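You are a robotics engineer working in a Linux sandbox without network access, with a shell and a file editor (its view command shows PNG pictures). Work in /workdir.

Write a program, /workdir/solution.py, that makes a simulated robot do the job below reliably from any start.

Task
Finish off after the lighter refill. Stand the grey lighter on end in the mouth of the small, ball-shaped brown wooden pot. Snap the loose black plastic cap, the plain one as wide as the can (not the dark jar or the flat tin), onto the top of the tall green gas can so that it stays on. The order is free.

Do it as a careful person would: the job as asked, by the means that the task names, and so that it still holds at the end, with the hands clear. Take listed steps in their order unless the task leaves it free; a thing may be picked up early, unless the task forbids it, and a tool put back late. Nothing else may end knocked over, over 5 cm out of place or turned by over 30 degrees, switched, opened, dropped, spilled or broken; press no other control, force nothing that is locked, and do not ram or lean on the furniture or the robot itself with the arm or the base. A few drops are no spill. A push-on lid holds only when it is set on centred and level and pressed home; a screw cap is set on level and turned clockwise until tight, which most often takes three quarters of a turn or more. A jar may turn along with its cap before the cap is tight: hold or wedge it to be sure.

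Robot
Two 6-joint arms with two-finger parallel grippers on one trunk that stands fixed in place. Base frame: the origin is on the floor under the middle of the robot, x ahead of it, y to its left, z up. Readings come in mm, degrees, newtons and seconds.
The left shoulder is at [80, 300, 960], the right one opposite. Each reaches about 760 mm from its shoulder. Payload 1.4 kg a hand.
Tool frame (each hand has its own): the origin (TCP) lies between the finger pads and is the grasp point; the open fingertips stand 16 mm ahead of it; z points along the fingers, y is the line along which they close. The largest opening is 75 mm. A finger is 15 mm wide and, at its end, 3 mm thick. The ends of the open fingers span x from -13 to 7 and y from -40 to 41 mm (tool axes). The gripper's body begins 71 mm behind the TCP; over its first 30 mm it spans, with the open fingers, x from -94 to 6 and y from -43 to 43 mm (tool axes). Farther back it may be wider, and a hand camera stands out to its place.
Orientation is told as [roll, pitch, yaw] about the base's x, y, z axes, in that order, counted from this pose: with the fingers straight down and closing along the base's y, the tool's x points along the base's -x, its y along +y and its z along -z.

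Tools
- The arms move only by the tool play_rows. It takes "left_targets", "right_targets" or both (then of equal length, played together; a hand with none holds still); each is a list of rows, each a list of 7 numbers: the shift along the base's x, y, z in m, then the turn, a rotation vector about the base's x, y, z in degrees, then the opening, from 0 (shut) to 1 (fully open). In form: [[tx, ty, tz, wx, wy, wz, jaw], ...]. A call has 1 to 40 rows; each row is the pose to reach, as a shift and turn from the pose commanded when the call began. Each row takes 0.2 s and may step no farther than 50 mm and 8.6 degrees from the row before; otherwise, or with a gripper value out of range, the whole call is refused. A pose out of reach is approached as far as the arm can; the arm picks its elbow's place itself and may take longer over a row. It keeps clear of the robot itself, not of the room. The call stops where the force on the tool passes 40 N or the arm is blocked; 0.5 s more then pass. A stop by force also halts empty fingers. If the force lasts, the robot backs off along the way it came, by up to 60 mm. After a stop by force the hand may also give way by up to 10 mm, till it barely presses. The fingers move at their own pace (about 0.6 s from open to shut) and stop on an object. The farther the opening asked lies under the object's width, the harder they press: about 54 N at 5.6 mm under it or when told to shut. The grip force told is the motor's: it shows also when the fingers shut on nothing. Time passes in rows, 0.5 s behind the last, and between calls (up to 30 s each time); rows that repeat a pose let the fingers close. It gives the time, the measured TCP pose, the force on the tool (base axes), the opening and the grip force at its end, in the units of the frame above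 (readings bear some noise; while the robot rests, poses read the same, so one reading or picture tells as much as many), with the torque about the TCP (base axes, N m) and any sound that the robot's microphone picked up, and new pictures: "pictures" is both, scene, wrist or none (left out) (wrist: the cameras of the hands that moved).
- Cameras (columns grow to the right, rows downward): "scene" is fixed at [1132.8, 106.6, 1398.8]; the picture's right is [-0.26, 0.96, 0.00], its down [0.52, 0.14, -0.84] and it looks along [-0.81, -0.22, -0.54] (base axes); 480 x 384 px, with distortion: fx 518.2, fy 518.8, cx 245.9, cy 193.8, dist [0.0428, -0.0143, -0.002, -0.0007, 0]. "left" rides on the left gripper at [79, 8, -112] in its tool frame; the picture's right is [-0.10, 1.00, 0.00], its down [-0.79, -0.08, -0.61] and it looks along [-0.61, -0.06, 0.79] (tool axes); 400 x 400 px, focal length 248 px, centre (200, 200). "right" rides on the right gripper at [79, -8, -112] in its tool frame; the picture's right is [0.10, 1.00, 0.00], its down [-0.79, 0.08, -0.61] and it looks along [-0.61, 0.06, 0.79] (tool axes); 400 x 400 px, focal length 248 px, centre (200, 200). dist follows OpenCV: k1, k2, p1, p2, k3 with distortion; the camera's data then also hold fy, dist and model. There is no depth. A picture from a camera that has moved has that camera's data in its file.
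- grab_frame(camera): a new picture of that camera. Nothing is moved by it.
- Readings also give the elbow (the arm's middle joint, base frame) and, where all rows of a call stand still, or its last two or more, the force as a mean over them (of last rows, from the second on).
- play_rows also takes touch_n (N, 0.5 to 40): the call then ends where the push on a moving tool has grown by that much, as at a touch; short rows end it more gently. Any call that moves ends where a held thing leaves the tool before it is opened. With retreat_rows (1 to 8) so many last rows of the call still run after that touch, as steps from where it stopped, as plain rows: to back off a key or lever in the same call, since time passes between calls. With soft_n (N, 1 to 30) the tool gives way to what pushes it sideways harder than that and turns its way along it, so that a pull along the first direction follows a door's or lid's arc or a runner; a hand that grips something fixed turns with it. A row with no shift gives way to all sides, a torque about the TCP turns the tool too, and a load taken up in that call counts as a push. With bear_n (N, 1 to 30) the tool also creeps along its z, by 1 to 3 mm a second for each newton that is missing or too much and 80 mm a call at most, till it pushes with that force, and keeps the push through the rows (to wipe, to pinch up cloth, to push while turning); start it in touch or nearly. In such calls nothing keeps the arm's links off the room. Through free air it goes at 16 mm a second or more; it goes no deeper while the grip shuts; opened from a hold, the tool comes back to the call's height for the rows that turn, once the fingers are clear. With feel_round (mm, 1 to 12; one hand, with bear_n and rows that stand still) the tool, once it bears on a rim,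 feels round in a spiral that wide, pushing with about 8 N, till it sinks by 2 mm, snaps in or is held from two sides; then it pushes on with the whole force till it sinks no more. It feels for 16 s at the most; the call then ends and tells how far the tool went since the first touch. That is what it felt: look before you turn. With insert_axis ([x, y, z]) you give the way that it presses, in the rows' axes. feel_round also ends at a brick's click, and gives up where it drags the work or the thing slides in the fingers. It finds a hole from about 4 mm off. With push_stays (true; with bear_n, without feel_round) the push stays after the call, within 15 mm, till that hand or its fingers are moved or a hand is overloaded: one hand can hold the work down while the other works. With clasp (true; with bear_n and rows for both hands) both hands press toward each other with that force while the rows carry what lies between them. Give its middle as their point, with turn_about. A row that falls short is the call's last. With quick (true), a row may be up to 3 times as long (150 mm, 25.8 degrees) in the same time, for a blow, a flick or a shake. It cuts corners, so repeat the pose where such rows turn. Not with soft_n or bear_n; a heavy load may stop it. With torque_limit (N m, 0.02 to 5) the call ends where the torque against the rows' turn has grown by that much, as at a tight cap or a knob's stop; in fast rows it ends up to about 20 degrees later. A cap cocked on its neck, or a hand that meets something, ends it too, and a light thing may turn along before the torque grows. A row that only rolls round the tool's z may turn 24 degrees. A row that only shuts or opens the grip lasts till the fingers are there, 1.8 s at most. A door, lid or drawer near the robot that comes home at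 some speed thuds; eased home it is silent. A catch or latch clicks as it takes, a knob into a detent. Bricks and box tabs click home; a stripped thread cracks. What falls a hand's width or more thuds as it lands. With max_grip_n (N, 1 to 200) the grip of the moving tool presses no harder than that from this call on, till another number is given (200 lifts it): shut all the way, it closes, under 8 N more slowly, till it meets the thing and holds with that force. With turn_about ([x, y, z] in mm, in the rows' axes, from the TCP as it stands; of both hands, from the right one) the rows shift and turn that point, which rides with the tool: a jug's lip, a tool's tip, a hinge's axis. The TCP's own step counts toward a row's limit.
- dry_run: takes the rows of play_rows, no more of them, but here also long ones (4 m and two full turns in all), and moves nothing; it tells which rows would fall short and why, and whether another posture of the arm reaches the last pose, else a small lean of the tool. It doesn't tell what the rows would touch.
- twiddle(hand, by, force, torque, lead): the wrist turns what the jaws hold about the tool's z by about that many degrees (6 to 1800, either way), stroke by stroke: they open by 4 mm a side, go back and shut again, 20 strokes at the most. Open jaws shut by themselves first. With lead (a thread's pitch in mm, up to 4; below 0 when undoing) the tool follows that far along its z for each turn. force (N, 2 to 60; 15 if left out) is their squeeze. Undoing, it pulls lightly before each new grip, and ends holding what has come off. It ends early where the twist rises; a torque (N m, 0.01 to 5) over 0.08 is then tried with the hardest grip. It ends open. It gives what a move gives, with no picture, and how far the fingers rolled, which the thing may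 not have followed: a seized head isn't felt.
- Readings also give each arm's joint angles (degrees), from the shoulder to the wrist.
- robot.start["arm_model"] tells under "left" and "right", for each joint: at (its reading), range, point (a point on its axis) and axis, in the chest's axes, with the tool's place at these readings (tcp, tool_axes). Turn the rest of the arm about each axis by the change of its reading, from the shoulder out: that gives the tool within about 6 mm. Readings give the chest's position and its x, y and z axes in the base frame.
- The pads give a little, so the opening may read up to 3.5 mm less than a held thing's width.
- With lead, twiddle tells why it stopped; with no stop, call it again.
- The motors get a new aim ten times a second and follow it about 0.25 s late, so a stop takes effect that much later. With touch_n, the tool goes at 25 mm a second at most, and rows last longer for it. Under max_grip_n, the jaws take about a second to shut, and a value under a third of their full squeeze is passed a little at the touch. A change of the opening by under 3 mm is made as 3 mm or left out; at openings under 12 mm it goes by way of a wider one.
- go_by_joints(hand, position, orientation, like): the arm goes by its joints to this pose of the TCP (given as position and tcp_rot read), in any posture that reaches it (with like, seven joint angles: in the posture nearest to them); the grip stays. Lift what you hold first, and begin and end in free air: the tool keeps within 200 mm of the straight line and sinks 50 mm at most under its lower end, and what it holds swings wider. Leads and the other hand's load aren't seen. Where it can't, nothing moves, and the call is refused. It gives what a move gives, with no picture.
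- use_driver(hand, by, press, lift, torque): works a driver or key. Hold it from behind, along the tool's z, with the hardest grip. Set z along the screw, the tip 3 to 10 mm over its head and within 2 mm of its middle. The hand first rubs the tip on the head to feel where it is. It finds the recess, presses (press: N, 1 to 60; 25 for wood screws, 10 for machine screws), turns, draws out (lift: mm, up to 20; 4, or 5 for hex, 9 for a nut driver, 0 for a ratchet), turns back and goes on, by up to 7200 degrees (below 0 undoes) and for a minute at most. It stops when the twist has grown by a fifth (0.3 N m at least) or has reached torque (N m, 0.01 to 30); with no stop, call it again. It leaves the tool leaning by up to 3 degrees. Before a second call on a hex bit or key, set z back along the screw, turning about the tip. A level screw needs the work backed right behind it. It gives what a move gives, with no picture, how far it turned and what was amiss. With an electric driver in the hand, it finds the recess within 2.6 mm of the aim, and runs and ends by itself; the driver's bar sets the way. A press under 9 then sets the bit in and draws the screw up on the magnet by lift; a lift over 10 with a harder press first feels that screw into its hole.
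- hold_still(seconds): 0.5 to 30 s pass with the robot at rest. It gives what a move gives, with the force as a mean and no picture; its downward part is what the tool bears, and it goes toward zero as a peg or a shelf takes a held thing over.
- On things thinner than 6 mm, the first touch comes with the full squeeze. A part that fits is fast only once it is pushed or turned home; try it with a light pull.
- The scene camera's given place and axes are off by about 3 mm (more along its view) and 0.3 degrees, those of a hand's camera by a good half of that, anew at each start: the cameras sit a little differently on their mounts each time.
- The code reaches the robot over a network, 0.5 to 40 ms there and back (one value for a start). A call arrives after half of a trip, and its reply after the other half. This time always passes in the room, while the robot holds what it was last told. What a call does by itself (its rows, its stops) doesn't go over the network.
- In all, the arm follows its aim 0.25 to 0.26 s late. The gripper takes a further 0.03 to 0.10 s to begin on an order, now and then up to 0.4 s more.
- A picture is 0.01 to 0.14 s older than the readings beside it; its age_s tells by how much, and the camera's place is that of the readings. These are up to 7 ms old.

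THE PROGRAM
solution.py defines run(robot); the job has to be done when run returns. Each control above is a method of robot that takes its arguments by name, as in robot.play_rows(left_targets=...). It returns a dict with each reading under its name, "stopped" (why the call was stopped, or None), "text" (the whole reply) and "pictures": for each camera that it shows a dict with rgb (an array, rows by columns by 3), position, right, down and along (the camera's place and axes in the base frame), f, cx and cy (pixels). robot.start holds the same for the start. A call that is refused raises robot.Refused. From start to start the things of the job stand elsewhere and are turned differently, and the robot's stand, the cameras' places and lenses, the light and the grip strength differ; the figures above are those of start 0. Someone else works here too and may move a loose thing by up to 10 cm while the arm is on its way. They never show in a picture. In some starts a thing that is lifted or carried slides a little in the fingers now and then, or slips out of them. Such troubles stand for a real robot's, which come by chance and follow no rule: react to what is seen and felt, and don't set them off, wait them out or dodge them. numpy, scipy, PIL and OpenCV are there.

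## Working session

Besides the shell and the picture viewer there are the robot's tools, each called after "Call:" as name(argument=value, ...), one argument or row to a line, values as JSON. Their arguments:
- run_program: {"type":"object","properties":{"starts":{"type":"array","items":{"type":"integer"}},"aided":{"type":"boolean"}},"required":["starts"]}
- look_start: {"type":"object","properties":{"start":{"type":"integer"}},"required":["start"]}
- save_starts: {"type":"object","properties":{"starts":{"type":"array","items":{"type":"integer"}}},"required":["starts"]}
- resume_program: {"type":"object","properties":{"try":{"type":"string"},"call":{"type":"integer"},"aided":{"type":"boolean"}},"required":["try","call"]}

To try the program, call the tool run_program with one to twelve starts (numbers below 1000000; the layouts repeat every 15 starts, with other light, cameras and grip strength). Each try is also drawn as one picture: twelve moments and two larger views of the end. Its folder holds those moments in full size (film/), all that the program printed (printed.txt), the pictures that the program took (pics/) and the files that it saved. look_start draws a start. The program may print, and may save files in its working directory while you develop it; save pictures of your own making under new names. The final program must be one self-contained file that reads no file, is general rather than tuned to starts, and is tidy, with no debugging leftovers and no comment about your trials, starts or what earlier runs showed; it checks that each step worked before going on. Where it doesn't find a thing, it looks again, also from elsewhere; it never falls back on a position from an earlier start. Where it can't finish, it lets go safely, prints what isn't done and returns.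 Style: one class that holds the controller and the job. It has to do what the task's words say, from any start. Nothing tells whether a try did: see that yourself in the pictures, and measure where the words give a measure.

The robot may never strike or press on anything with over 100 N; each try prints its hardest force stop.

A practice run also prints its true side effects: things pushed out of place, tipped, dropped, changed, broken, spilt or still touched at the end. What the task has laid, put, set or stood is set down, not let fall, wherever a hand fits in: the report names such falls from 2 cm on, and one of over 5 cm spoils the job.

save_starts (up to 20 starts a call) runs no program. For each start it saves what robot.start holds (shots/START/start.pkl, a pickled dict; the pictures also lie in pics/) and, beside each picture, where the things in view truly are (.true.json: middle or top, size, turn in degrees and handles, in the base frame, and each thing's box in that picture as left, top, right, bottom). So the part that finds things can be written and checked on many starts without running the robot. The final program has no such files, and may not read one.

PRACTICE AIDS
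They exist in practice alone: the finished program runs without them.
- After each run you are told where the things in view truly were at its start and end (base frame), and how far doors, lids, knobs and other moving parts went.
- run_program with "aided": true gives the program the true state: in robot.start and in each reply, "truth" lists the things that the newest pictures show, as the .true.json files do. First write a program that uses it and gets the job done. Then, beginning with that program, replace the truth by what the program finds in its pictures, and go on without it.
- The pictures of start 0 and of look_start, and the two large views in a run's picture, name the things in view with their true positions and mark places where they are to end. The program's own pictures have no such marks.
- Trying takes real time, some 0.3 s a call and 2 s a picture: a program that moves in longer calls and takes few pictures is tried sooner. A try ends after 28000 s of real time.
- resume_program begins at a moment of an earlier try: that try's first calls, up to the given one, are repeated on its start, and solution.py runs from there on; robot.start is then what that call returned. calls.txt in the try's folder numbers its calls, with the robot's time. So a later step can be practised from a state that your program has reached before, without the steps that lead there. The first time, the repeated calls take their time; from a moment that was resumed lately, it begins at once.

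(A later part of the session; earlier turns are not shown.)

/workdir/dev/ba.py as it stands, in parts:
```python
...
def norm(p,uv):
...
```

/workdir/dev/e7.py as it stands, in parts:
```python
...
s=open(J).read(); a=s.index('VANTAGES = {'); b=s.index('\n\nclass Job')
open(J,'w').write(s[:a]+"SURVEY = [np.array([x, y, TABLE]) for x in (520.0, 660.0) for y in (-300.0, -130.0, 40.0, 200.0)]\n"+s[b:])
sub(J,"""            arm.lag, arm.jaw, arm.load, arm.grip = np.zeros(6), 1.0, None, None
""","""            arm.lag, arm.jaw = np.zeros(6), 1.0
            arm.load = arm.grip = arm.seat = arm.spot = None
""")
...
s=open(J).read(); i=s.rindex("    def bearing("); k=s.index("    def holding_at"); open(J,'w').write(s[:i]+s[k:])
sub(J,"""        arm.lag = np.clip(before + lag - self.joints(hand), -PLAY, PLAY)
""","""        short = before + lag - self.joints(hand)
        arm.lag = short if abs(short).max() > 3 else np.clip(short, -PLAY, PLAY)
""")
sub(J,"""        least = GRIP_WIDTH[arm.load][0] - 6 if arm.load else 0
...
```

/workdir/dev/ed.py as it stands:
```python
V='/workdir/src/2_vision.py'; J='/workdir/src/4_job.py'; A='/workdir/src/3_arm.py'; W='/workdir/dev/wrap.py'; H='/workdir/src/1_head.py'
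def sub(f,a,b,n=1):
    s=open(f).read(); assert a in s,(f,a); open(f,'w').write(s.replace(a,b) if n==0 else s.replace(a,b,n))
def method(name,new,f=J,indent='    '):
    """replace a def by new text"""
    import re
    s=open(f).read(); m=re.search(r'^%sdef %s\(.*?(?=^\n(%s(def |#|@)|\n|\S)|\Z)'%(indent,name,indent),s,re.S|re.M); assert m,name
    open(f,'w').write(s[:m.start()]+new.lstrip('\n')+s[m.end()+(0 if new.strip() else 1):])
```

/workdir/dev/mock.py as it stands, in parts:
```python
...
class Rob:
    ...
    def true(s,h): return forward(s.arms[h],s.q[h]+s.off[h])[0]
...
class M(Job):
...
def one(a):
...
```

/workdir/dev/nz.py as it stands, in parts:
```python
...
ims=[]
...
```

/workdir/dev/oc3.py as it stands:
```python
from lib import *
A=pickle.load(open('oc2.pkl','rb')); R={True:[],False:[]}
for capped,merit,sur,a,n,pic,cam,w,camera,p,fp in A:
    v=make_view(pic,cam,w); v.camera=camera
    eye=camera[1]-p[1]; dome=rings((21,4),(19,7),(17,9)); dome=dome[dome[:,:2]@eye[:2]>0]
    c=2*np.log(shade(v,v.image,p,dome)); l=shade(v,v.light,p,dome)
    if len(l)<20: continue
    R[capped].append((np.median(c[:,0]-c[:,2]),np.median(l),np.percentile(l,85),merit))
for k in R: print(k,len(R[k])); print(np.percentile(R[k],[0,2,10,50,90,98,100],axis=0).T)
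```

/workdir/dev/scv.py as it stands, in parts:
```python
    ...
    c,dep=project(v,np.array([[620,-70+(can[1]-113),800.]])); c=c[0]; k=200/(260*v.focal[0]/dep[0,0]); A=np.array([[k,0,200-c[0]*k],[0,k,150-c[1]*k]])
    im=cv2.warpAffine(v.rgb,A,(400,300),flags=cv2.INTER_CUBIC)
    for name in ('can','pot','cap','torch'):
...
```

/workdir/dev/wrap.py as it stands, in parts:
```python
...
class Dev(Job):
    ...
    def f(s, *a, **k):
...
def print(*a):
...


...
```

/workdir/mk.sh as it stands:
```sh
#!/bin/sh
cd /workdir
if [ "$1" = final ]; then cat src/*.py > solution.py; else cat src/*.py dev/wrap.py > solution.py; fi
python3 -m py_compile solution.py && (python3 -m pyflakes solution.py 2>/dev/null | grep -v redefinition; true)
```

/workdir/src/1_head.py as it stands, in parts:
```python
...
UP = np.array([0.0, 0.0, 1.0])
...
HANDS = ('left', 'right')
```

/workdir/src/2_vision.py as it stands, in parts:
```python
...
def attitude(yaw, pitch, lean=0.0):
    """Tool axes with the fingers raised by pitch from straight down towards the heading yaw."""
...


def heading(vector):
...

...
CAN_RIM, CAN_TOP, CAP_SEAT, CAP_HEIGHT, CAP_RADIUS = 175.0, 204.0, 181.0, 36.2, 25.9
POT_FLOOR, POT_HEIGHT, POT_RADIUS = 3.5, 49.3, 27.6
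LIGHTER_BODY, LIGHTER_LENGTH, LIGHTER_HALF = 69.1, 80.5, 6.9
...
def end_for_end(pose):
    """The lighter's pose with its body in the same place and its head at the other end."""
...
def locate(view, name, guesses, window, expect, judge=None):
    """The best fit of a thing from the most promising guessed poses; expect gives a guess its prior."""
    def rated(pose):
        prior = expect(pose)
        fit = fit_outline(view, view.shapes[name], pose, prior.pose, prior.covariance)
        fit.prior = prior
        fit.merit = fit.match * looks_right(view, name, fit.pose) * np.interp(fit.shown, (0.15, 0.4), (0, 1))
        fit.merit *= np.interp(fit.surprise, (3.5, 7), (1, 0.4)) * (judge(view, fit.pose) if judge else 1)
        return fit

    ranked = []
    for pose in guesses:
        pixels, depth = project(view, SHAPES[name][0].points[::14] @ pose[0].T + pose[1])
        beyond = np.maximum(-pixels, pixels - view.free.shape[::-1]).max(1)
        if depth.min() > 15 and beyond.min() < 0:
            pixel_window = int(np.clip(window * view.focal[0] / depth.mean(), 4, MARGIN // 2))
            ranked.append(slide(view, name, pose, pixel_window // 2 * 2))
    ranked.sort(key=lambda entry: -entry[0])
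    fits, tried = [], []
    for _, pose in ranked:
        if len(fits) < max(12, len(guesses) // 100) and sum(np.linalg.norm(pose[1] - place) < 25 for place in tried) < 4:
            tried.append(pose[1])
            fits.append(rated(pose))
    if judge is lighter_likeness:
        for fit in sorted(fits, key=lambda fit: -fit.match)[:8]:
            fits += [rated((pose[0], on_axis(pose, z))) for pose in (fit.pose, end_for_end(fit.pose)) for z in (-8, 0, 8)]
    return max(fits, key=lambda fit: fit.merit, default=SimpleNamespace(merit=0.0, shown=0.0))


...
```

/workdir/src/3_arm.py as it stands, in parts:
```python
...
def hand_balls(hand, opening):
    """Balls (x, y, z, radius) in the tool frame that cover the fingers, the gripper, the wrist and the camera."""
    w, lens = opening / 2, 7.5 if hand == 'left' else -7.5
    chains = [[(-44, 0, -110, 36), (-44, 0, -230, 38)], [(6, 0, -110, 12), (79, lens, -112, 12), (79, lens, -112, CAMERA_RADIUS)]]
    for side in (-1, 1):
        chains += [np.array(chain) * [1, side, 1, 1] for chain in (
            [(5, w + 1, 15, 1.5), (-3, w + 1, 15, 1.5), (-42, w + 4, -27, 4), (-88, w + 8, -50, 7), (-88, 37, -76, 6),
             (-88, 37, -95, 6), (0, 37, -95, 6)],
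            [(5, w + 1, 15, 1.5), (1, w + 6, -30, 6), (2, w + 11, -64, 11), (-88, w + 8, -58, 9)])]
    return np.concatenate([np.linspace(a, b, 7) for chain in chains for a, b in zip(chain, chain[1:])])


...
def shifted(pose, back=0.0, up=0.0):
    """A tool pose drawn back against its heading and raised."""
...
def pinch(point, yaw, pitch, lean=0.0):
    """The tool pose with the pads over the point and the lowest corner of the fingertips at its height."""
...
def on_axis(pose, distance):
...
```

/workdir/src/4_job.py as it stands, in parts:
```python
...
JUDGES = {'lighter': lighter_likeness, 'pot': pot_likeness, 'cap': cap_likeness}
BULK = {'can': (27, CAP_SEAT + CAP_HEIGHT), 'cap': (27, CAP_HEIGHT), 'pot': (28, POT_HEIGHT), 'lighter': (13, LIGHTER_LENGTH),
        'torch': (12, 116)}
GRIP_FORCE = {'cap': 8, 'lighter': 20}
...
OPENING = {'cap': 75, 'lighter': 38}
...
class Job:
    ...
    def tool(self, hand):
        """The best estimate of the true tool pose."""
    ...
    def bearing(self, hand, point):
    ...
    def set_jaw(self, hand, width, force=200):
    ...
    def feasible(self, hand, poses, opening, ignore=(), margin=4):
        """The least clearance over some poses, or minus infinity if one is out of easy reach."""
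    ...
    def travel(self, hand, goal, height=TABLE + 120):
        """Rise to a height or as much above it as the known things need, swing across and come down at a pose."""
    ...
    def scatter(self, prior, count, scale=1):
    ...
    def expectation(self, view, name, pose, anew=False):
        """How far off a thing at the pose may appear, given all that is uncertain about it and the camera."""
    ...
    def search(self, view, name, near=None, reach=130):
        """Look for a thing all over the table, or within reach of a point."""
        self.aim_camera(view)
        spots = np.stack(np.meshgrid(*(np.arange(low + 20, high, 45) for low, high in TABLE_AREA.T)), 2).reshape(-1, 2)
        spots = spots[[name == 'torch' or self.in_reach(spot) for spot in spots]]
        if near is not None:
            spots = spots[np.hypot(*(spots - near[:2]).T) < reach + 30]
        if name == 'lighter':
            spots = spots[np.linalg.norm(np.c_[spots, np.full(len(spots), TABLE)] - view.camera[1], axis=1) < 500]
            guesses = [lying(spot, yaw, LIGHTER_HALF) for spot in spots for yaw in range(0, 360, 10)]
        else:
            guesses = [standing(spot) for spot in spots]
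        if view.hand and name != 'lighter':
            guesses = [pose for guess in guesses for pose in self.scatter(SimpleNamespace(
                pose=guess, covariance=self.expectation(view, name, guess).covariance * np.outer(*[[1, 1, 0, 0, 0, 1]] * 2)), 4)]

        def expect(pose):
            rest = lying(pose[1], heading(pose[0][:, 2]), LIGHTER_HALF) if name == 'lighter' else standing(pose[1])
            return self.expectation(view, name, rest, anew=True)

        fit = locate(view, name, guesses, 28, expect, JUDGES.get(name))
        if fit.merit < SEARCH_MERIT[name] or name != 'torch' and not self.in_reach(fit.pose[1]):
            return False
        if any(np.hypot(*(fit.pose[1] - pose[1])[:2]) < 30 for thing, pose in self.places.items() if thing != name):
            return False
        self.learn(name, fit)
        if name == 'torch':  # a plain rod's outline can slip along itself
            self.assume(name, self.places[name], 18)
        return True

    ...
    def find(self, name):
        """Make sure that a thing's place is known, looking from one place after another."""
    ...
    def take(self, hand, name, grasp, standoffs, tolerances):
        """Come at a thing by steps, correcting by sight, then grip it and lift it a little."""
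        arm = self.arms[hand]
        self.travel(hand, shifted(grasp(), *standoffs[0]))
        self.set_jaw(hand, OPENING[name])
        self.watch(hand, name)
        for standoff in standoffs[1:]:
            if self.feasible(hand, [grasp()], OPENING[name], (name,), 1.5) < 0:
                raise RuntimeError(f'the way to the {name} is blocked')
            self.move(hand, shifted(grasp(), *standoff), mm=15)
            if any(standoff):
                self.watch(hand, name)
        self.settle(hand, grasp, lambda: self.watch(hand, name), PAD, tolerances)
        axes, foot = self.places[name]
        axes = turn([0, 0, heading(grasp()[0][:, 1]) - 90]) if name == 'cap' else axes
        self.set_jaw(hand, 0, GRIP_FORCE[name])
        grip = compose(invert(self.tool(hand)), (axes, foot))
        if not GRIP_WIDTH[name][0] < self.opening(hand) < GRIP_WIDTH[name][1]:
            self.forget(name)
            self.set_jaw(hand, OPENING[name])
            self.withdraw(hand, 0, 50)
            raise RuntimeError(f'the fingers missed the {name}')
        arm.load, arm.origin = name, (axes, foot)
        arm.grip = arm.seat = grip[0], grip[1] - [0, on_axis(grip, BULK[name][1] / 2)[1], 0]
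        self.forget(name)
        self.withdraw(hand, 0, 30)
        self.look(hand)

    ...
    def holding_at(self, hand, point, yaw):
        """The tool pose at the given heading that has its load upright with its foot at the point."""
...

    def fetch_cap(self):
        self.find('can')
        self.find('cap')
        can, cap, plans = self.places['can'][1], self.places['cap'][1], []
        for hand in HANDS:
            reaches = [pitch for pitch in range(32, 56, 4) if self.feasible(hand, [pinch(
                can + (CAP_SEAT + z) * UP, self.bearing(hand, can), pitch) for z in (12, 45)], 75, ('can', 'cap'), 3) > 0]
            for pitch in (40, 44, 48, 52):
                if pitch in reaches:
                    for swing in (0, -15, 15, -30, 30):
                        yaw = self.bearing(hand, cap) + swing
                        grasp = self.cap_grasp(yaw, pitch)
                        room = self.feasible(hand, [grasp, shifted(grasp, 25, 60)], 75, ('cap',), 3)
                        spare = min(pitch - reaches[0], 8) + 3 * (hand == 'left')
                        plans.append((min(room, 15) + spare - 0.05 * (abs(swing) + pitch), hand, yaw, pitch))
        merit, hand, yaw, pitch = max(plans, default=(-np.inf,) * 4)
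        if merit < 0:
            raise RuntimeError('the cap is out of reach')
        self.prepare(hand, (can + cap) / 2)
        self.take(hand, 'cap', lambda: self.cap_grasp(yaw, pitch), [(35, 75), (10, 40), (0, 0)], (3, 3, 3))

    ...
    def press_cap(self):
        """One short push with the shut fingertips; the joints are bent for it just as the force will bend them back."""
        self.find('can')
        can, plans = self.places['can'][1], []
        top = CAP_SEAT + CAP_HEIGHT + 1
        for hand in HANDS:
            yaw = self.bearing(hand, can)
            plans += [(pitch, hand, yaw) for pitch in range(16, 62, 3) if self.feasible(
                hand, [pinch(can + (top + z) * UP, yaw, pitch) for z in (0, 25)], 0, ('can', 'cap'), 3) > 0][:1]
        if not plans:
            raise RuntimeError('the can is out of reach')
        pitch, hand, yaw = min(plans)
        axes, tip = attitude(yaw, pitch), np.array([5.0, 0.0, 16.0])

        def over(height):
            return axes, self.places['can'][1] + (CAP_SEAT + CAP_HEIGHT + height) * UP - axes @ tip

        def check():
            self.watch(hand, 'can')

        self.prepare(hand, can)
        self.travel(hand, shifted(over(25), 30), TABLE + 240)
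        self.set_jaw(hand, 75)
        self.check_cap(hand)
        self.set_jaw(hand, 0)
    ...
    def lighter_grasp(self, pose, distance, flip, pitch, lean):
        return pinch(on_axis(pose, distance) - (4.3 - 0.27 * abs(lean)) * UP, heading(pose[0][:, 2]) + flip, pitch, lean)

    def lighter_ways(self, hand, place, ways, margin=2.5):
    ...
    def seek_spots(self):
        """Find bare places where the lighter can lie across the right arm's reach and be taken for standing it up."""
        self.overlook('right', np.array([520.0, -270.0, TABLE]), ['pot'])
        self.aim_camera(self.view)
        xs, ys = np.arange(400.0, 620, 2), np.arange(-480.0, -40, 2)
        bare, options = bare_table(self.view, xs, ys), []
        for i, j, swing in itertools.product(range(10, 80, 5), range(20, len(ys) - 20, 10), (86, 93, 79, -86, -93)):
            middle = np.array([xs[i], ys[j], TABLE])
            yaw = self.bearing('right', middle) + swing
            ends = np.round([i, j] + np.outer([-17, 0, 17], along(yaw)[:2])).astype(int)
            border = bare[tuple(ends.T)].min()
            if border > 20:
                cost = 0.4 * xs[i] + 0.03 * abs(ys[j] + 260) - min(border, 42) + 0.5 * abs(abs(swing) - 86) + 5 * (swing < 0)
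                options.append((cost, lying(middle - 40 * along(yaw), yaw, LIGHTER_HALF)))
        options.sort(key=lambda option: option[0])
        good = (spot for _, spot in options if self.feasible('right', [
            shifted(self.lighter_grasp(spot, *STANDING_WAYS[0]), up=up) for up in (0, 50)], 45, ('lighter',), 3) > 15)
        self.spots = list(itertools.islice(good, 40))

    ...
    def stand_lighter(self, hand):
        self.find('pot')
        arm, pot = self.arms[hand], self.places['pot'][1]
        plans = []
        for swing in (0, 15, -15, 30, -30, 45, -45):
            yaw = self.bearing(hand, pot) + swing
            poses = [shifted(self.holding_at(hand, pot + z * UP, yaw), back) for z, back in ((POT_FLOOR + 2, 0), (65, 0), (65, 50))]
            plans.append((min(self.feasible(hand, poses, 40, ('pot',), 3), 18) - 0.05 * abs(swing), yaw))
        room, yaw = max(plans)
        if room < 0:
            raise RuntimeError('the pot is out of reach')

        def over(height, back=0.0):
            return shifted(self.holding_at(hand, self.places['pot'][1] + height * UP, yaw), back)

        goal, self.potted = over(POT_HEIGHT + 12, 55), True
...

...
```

```bash
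cd /workdir/dev; python3 - <<'E'
from ed import *
sub(V,"""        if len(fits) < max(12, len(guesses) // 100) and sum(np.linalg.norm(pose[1] - place) < 25 for place in tried) < 4:
""","""        if len(fits) >= max(12, len(guesses) // 100):
            break
        if sum(np.linalg.norm(pose[1] - place) < 25 for place in tried) < 4:
""")
sub(V,"""            fits += [rated((pose[0], on_axis(pose, z))) for pose in (fit.pose, end_for_end(fit.pose)) for z in (-8, 0, 8)]
""","""            for pose in (fit.pose, end_for_end(fit.pose)):
                fits += [rated((pose[0], on_axis(pose, z))) for z in (-8, 0, 8)]
""")
sub(A,"(-44, 0, -230, 38)], [(6, 0","(-44, 0, -230, 38)],\n              [(6, 0")
sub(J,"""'pot': (28, POT_HEIGHT), 'lighter': (13, LIGHTER_LENGTH),
        'torch': (12, 116)}""","""'pot': (28, POT_HEIGHT),
        'lighter': (13, LIGHTER_LENGTH), 'torch': (12, 116)}  # radius and length""")
sub(J,"""            guesses = [pose for guess in guesses for pose in self.scatter(SimpleNamespace(
                pose=guess, covariance=self.expectation(view, name, guess).covariance * np.outer(*[[1, 1, 0, 0, 0, 1]] * 2)), 4)]
""","""            priors, guesses = [self.expectation(view, name, guess) for guess in guesses], []
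            tilt_and_height = np.array([1, 1, 0, 0, 0, 1])
            for prior in priors:
                prior.covariance *= np.outer(tilt_and_height, tilt_and_height)
                guesses += self.scatter(prior, 4)
""")
sub(J,"""            reaches = [pitch for pitch in range(32, 56, 4) if self.feasible(hand, [pinch(
                can + (CAP_SEAT + z) * UP, self.bearing(hand, can), pitch) for z in (12, 45)], 75, ('can', 'cap'), 3) > 0]
""","""            reaches = self.pitches_over_can(hand, range(32, 56, 4), (CAP_SEAT + 12, CAP_SEAT + 45), 75)
""")
sub(J,"""        top = CAP_SEAT + CAP_HEIGHT + 1
        for hand in HANDS:
            yaw = self.bearing(hand, can)
            plans += [(pitch, hand, yaw) for pitch in range(16, 62, 3) if self.feasible(
                hand, [pinch(can + (top + z) * UP, yaw, pitch) for z in (0, 25)], 0, ('can', 'cap'), 3) > 0][:1]
        if not plans:
            raise RuntimeError('the can is out of reach')
        pitch, hand, yaw = min(plans)
        axes, tip = attitude(yaw, pitch), np.array([5.0, 0.0, 16.0])

        def over(height):
            return axes, self.places['can'][1] + (CAP_SEAT + CAP_HEIGHT + height) * UP - axes @ tip
""","""        plans = [(pitch, hand) for hand in HANDS
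                 for pitch in self.pitches_over_can(hand, range(16, 62, 3), (top + 1, top + 26), 0)]
        if not plans:
            raise RuntimeError('the can is out of reach')
        pitch, hand = min(plans)
        axes, tip = attitude(self.bearing(hand, can), pitch), np.array([5.0, 0.0, 16.0])

        def over(height):
            return axes, self.places['can'][1] + (top + height) * UP - axes @ tip
""")
sub(J,"""        self.find('can')
        can, plans = self.places['can'][1], []
        plans =""","""        self.find('can')
        can, top = self.places['can'][1], CAP_SEAT + CAP_HEIGHT
        plans =""")
sub(J,"""    def fetch_cap(self):""","""    def pitches_over_can(self, hand, pitches, heights, opening):
        \"\"\"Those pitches at which the fingertips reach all these heights on the can's axis.\"\"\"
        can = self.places['can'][1]
        return [pitch for pitch in pitches if self.feasible(
            hand, [pinch(can + z * UP, self.bearing(hand, can), pitch) for z in heights], opening, ('can',), 3) > 0]

    def fetch_cap(self):""")
sub(J,"""        return pinch(on_axis(pose, distance) - (4.3 - 0.27 * abs(lean)) * UP, heading(pose[0][:, 2]) + flip, pitch, lean)
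""","""        point = on_axis(pose, distance) - (4.3 - 0.27 * abs(lean)) * UP
        return pinch(point, heading(pose[0][:, 2]) + flip, pitch, lean)
""")
sub(J,"""                cost = 0.4 * xs[i] + 0.03 * abs(ys[j] + 260) - min(border, 42) + 0.5 * abs(abs(swing) - 86) + 5 * (swing < 0)
""","""                cost = 0.4 * xs[i] + 0.03 * abs(ys[j] + 260) - min(border, 42)
                cost += 0.5 * abs(abs(swing) - 86) + 5 * (swing < 0)
""")
sub(J,"""            poses = [shifted(self.holding_at(hand, pot + z * UP, yaw), back) for z, back in ((POT_FLOOR + 2, 0), (65, 0), (65, 50))]
""","""            poses = [shifted(self.holding_at(hand, pot + z * UP, yaw), back)
                     for z, back in ((POT_FLOOR + 2, 0), (65, 0), (65, 50))]
""")
E
sed -i 's/cv2.warpAffine(v.rgb,/cv2.warpAffine(np.clip(v.image**2-8,0,255).astype(np.uint8),/' nz.py scv.py
cd ..; awk 'length>120{print FILENAME":"FNR": "$0}' src/*.py; ./mk.sh; cd dev; OMP_NUM_THREADS=1 timeout 560 python3 mock.py 30 2 any
```

```text
0 FAIL lighter->[604.  54.] can [549. 113.] pot [ 569. -249.] rows 262 calls 31 cpu 15 (24, 'can') ['Setback: the lighter is out of reach.', 'Setback: the lighter is out of reach.', 'Setback: the lighter is out of reach.']
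12 ok lighter->[569.  60.] can [499. 113.] pot [ 710. -154.] rows 454 calls 50 cpu 5 (-16, 'can') []
15 ok pot->[ 546. -300.] can [549. 113.] pot [ 546. -300.] rows 463 calls 52 cpu 7 (-4, 'can') []
24 ok lighter->[553.  61.] can [499. 113.] pot [ 572. -202.] rows 465 calls 53 cpu 4 (-2, 'can') []
25 ok lighter->[535.  79.] can [499. 163.] pot [ 570. -241.] rows 476 calls 54 cpu 5 (-2, 'can') []
```

```bash
cd /workdir/dev; cat > mk1.py <<'E'
"""mk1.py i seed move : trace one mock case"""
from mock import *
import inspect
i,seed,move=int(sys.argv[1]),int(sys.argv[2]),sys.argv[3] if len(sys.argv)>3 else None
_p=Rob.play_rows
def play(s,**k):
    s.worst=(99,''); o=_p(s,**k); h='left' if 'left_targets' in k else 'right'
    st=[f.function for f in inspect.stack()[2:9] if f.function not in('drive','follow','persist','run','<module>','one')]
    if s.worst[0]<12 or '-v' in sys.argv: print(s.calls,h,s.true(h)[1].round(),s.worst,st[:4],(J[0].tool(h)[1]-s.true(h)[1]).round())
    return o
Rob.play_rows=play
J=[None]; _i=M.__init__
def ini(s,r): J[0]=s; _i(s,r)
M.__init__=ini
print(one((i,seed,move)))
E
for i in 12 15 24; do OMP_NUM_THREADS=1 python3 mk1.py $i 2 any; done
```

```text
3 right [542.  58. 846.] (-16, 'can') ['travel', 'take', 'fetch_lighter', 'advance_lighter'] [-109. -332.  150.]
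4 right [542.  58. 846.] (1, 'can') ['set_jaw', 'take', 'fetch_lighter', 'advance_lighter'] [-1. -4. -0.]
5 right [564.  58. 806.] (1, 'can') ['move', 'take', 'fetch_lighter', 'advance_lighter'] [-23.  -2.  40.]
6 right [565.  58. 785.] (5, 'can') ['move', 'take', 'fetch_lighter', 'advance_lighter'] [-1. -2. 21.]
7 right [564.  58. 781.] (5, 'can') ['move', 'settle', 'take', 'fetch_lighter'] [-0. -1.  4.]
8 right [564.  58. 781.] (6, 'can') ['set_jaw', 'take', 'fetch_lighter', 'advance_lighter'] [-1. -2.  0.]
9 right [563.  57. 811.] (6, 'can') ['withdraw', 'take', 'fetch_lighter', 'advance_lighter'] [  0.  -1. -30.]
10 right [ 475. -265.  816.] (7, 'can') ['travel', 'set_down', 'lay_lighter', 'advance_lighter'] [ 88. 320.  -5.]
24 right [ 699. -157.  824.] (2, 'pot') ['move', 'stand_lighter', 'advance_lighter'] [-1. -1. 16.]
25 right [ 699. -157.  824.] (2, 'pot') ['set_jaw', 'release', 'stand_lighter', 'advance_lighter'] [-1. -1.  0.]
26 right [ 636. -171.  842.] (5, 'pot') ['withdraw', 'release', 'stand_lighter', 'advance_lighter'] [ 61.  13. -17.]
None
3 right [502.  39. 846.] (-4, 'can') ['travel', 'take', 'fetch_lighter', 'advance_lighter'] [ -73. -316.  149.]
4 right [502.  39. 846.] (11, 'can') ['set_jaw', 'take', 'fetch_lighter', 'advance_lighter'] [-1.  3. -1.]
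5 right [526.  44. 806.] (8, 'can') ['move', 'take', 'fetch_lighter', 'advance_lighter'] [-24.  -3.  40.]
6 right [526.  44. 785.] (8, 'can') ['move', 'take', 'fetch_lighter', 'advance_lighter'] [ 0.  1. 21.]
7 right [525.  44. 781.] (8, 'can') ['move', 'settle', 'take', 'fetch_lighter'] [0. 1. 4.]
8 right [525.  44. 781.] (8, 'can') ['set_jaw', 'take', 'fetch_lighter', 'advance_lighter'] [ 0.  1. -0.]
9 right [525.  44. 811.] (8, 'can') ['withdraw', 'take', 'fetch_lighter', 'advance_lighter'] [  0.   1. -30.]
10 right [ 511. -203.  816.] (8, 'can') ['travel', 'set_down', 'lay_lighter', 'advance_lighter'] [ 15. 248.  -5.]
11 right [ 511. -203.  779.] (8, 'pot') ['move', 'set_down', 'lay_lighter', 'advance_lighter'] [ 0.  1. 37.]
12 right [ 511. -203.  779.] (8, 'pot') ['set_jaw', 'release', 'set_down', 'lay_lighter'] [ 0.  1. -0.]
25 right [ 534. -300.  824.] (3, 'pot') ['move', 'stand_lighter', 'advance_lighter'] [ 1.  1. 16.]
26 right [ 534. -300.  824.] (3, 'pot') ['set_jaw', 'release', 'stand_lighter', 'advance_lighter'] [ 1.  1. -0.]
27 right [ 469. -299.  844.] (6, 'pot') ['withdraw', 'release', 'stand_lighter', 'advance_lighter'] [ 66.  -0. -20.]
38 left [ 542.  116. 1013.] (3, 'can') ['travel', 'seat_cap', 'advance_cap'] [ 102. -161. -197.]
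None
3 right [528.  47. 842.] (-2, 'can') ['travel', 'take', 'fetch_lighter', 'advance_lighter'] [ -97. -323.  154.]
7 right [547.  57. 779.] (11, 'can') ['move', 'settle', 'take', 'fetch_lighter'] [-1.  1.  4.]
10 right [ 472. -268.  814.] (11, 'can') ['travel', 'set_down', 'lay_lighter', 'advance_lighter'] [ 74. 326.  -5.]
25 right [ 561. -204.  824.] (2, 'pot') ['move', 'stand_lighter', 'advance_lighter'] [-1.  1. 16.]
26 right [ 561. -204.  824.] (2, 'pot') ['set_jaw', 'release', 'stand_lighter', 'advance_lighter'] [-1.  1.  0.]
27 right [ 497. -215.  844.] (6, 'pot') ['withdraw', 'release', 'stand_lighter', 'advance_lighter'] [ 63.  12. -20.]
None
```

```bash
cd /workdir/dev; python3 - <<'E'
from ed import *
sub(J,"""        self.travel(hand, shifted(grasp(), *standoffs[0]))
        self.set_jaw(hand, OPENING[name])
""","""        self.set_jaw(hand, OPENING[name])
        self.travel(hand, shifted(grasp(), *standoffs[0]))
""")
E
cat > mk2.py <<'E'
"""mk2.py n seed [move] : least true clearance per stage in the mock"""
from mock import *
import inspect,collections
_p=Rob.play_rows; LOG=[]
def play(s,**k):
    s.worst=(99,''); o=_p(s,**k); h='left' if 'left_targets' in k else 'right'
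    st=[f.function for f in inspect.stack(0)[2:10] if f.function not in('drive','follow','persist','run','<module>','one','two') and not f.function.startswith('advance')]
    st=[x for x in st if x not in('mapstar','worker','_bootstrap')]
    LOG.append((s.worst[1],st[0],next((x for x in st if x.endswith(('lighter','cap'))),''),s.worst[0]))
    return o
Rob.play_rows=play
def two(a):
    LOG.clear(); r=one(a); d={}
    for *k,c in LOG: d[tuple(k)]=min(d.get(tuple(k),99),c)
    return r,d
if __name__=='__main__':
    from multiprocessing import Pool
    n,seed=int(sys.argv[1]),int(sys.argv[2]); move=sys.argv[3] if len(sys.argv)>3 else None
    A=Pool(2).map(two,[(i,seed,move) for i in range(n)],1); D=collections.defaultdict(list)
    for i,(r,d) in enumerate(A):
        if r: print(r)
        for k,c in d.items(): D[k].append((c,i))
    for k,v in sorted(D.items(),key=lambda kv:min(kv[1])):
        if min(v)[0]<14: print(k,len(v),sorted(v)[:6],'median',np.median([c for c,_ in v]))
E
time OMP_NUM_THREADS=1 python3 mk2.py 90 3
```

```text
15 ok  can [549. 113.] pot [ 569. -249.] rows 473 calls 53 cpu 7 (99, '') ['Setback: the way to the cap is blocked.']
30 ok  can [549. 113.] pot [ 569. -249.] rows 477 calls 54 cpu 7 (99, '') ['Setback: the way to the cap is blocked.']
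('pot', 'move', 'stand_lighter') 90 [(2, 0), (2, 1), (2, 2), (2, 5), (2, 8), (2, 9)] median 3.0
('pot', 'set_jaw', 'stand_lighter') 90 [(2, 0), (2, 1), (2, 5), (2, 9), (2, 13), (2, 15)] median 3.0
('pot', 'withdraw', 'stand_lighter') 90 [(5, 2), (5, 3), (5, 6), (5, 8), (5, 11), (5, 17)] median 6.0
('can', 'move', 'fetch_lighter') 90 [(8, 6), (8, 11), (8, 30), (8, 51), (9, 0), (9, 1)] median 9.0
('can', 'travel', 'seat_cap') 90 [(8, 45), (8, 49), (9, 82), (9, 84), (9, 87), (9, 89)] median 19.5
('pot', 'move', 'lay_lighter') 48 [(9, 75), (15, 0), (15, 15), (15, 30), (15, 45), (17, 60)] median 58.5
('pot', 'set_jaw', 'lay_lighter') 48 [(9, 75), (15, 0), (15, 15), (15, 30), (15, 45), (17, 60)] median 48.5
('pot', 'withdraw', 'fetch_lighter') 52 [(10, 19), (10, 34), (11, 64), (12, 49), (12, 79), (26, 4)] median 59.0
('pot', 'set_jaw', 'fetch_lighter') 54 [(10, 34), (11, 19), (11, 49), (11, 64), (13, 79), (24, 4)] median 48.5
('can', 'travel', 'lay_lighter') 90 [(12, 1), (12, 7), (12, 12), (12, 13), (12, 18), (12, 29)] median 14.0
('can', 'withdraw', 'fetch_lighter') 90 [(12, 32), (13, 5), (13, 14), (13, 16), (13, 22), (13, 26)] median 14.0
('pot', 'withdraw', 'lay_lighter') 48 [(12, 75), (17, 0), (17, 15), (17, 30), (17, 45), (19, 60)] median 50.5
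('pot', 'move', 'fetch_lighter') 54 [(13, 19), (13, 34), (14, 49), (14, 64), (15, 79), (23, 11)] median 50.0
real	3m58.539s
user	7m46.184s
sys	0m0.478s
```

```bash
cd /workdir; ./mk.sh; cp -r src keep/src_034
python3 -c "
import random; random.seed(5); L=[]
for k in range(15):
    n=random.randrange(1000,999000); L.append(n-n%15+k)
print(L)"
```

```text
[654150, 268846, 778817, 376953, 834814, 724985, 989226, 883387, 776843, 684699, 968125, 556796, 31422, 882178, 489254]
```

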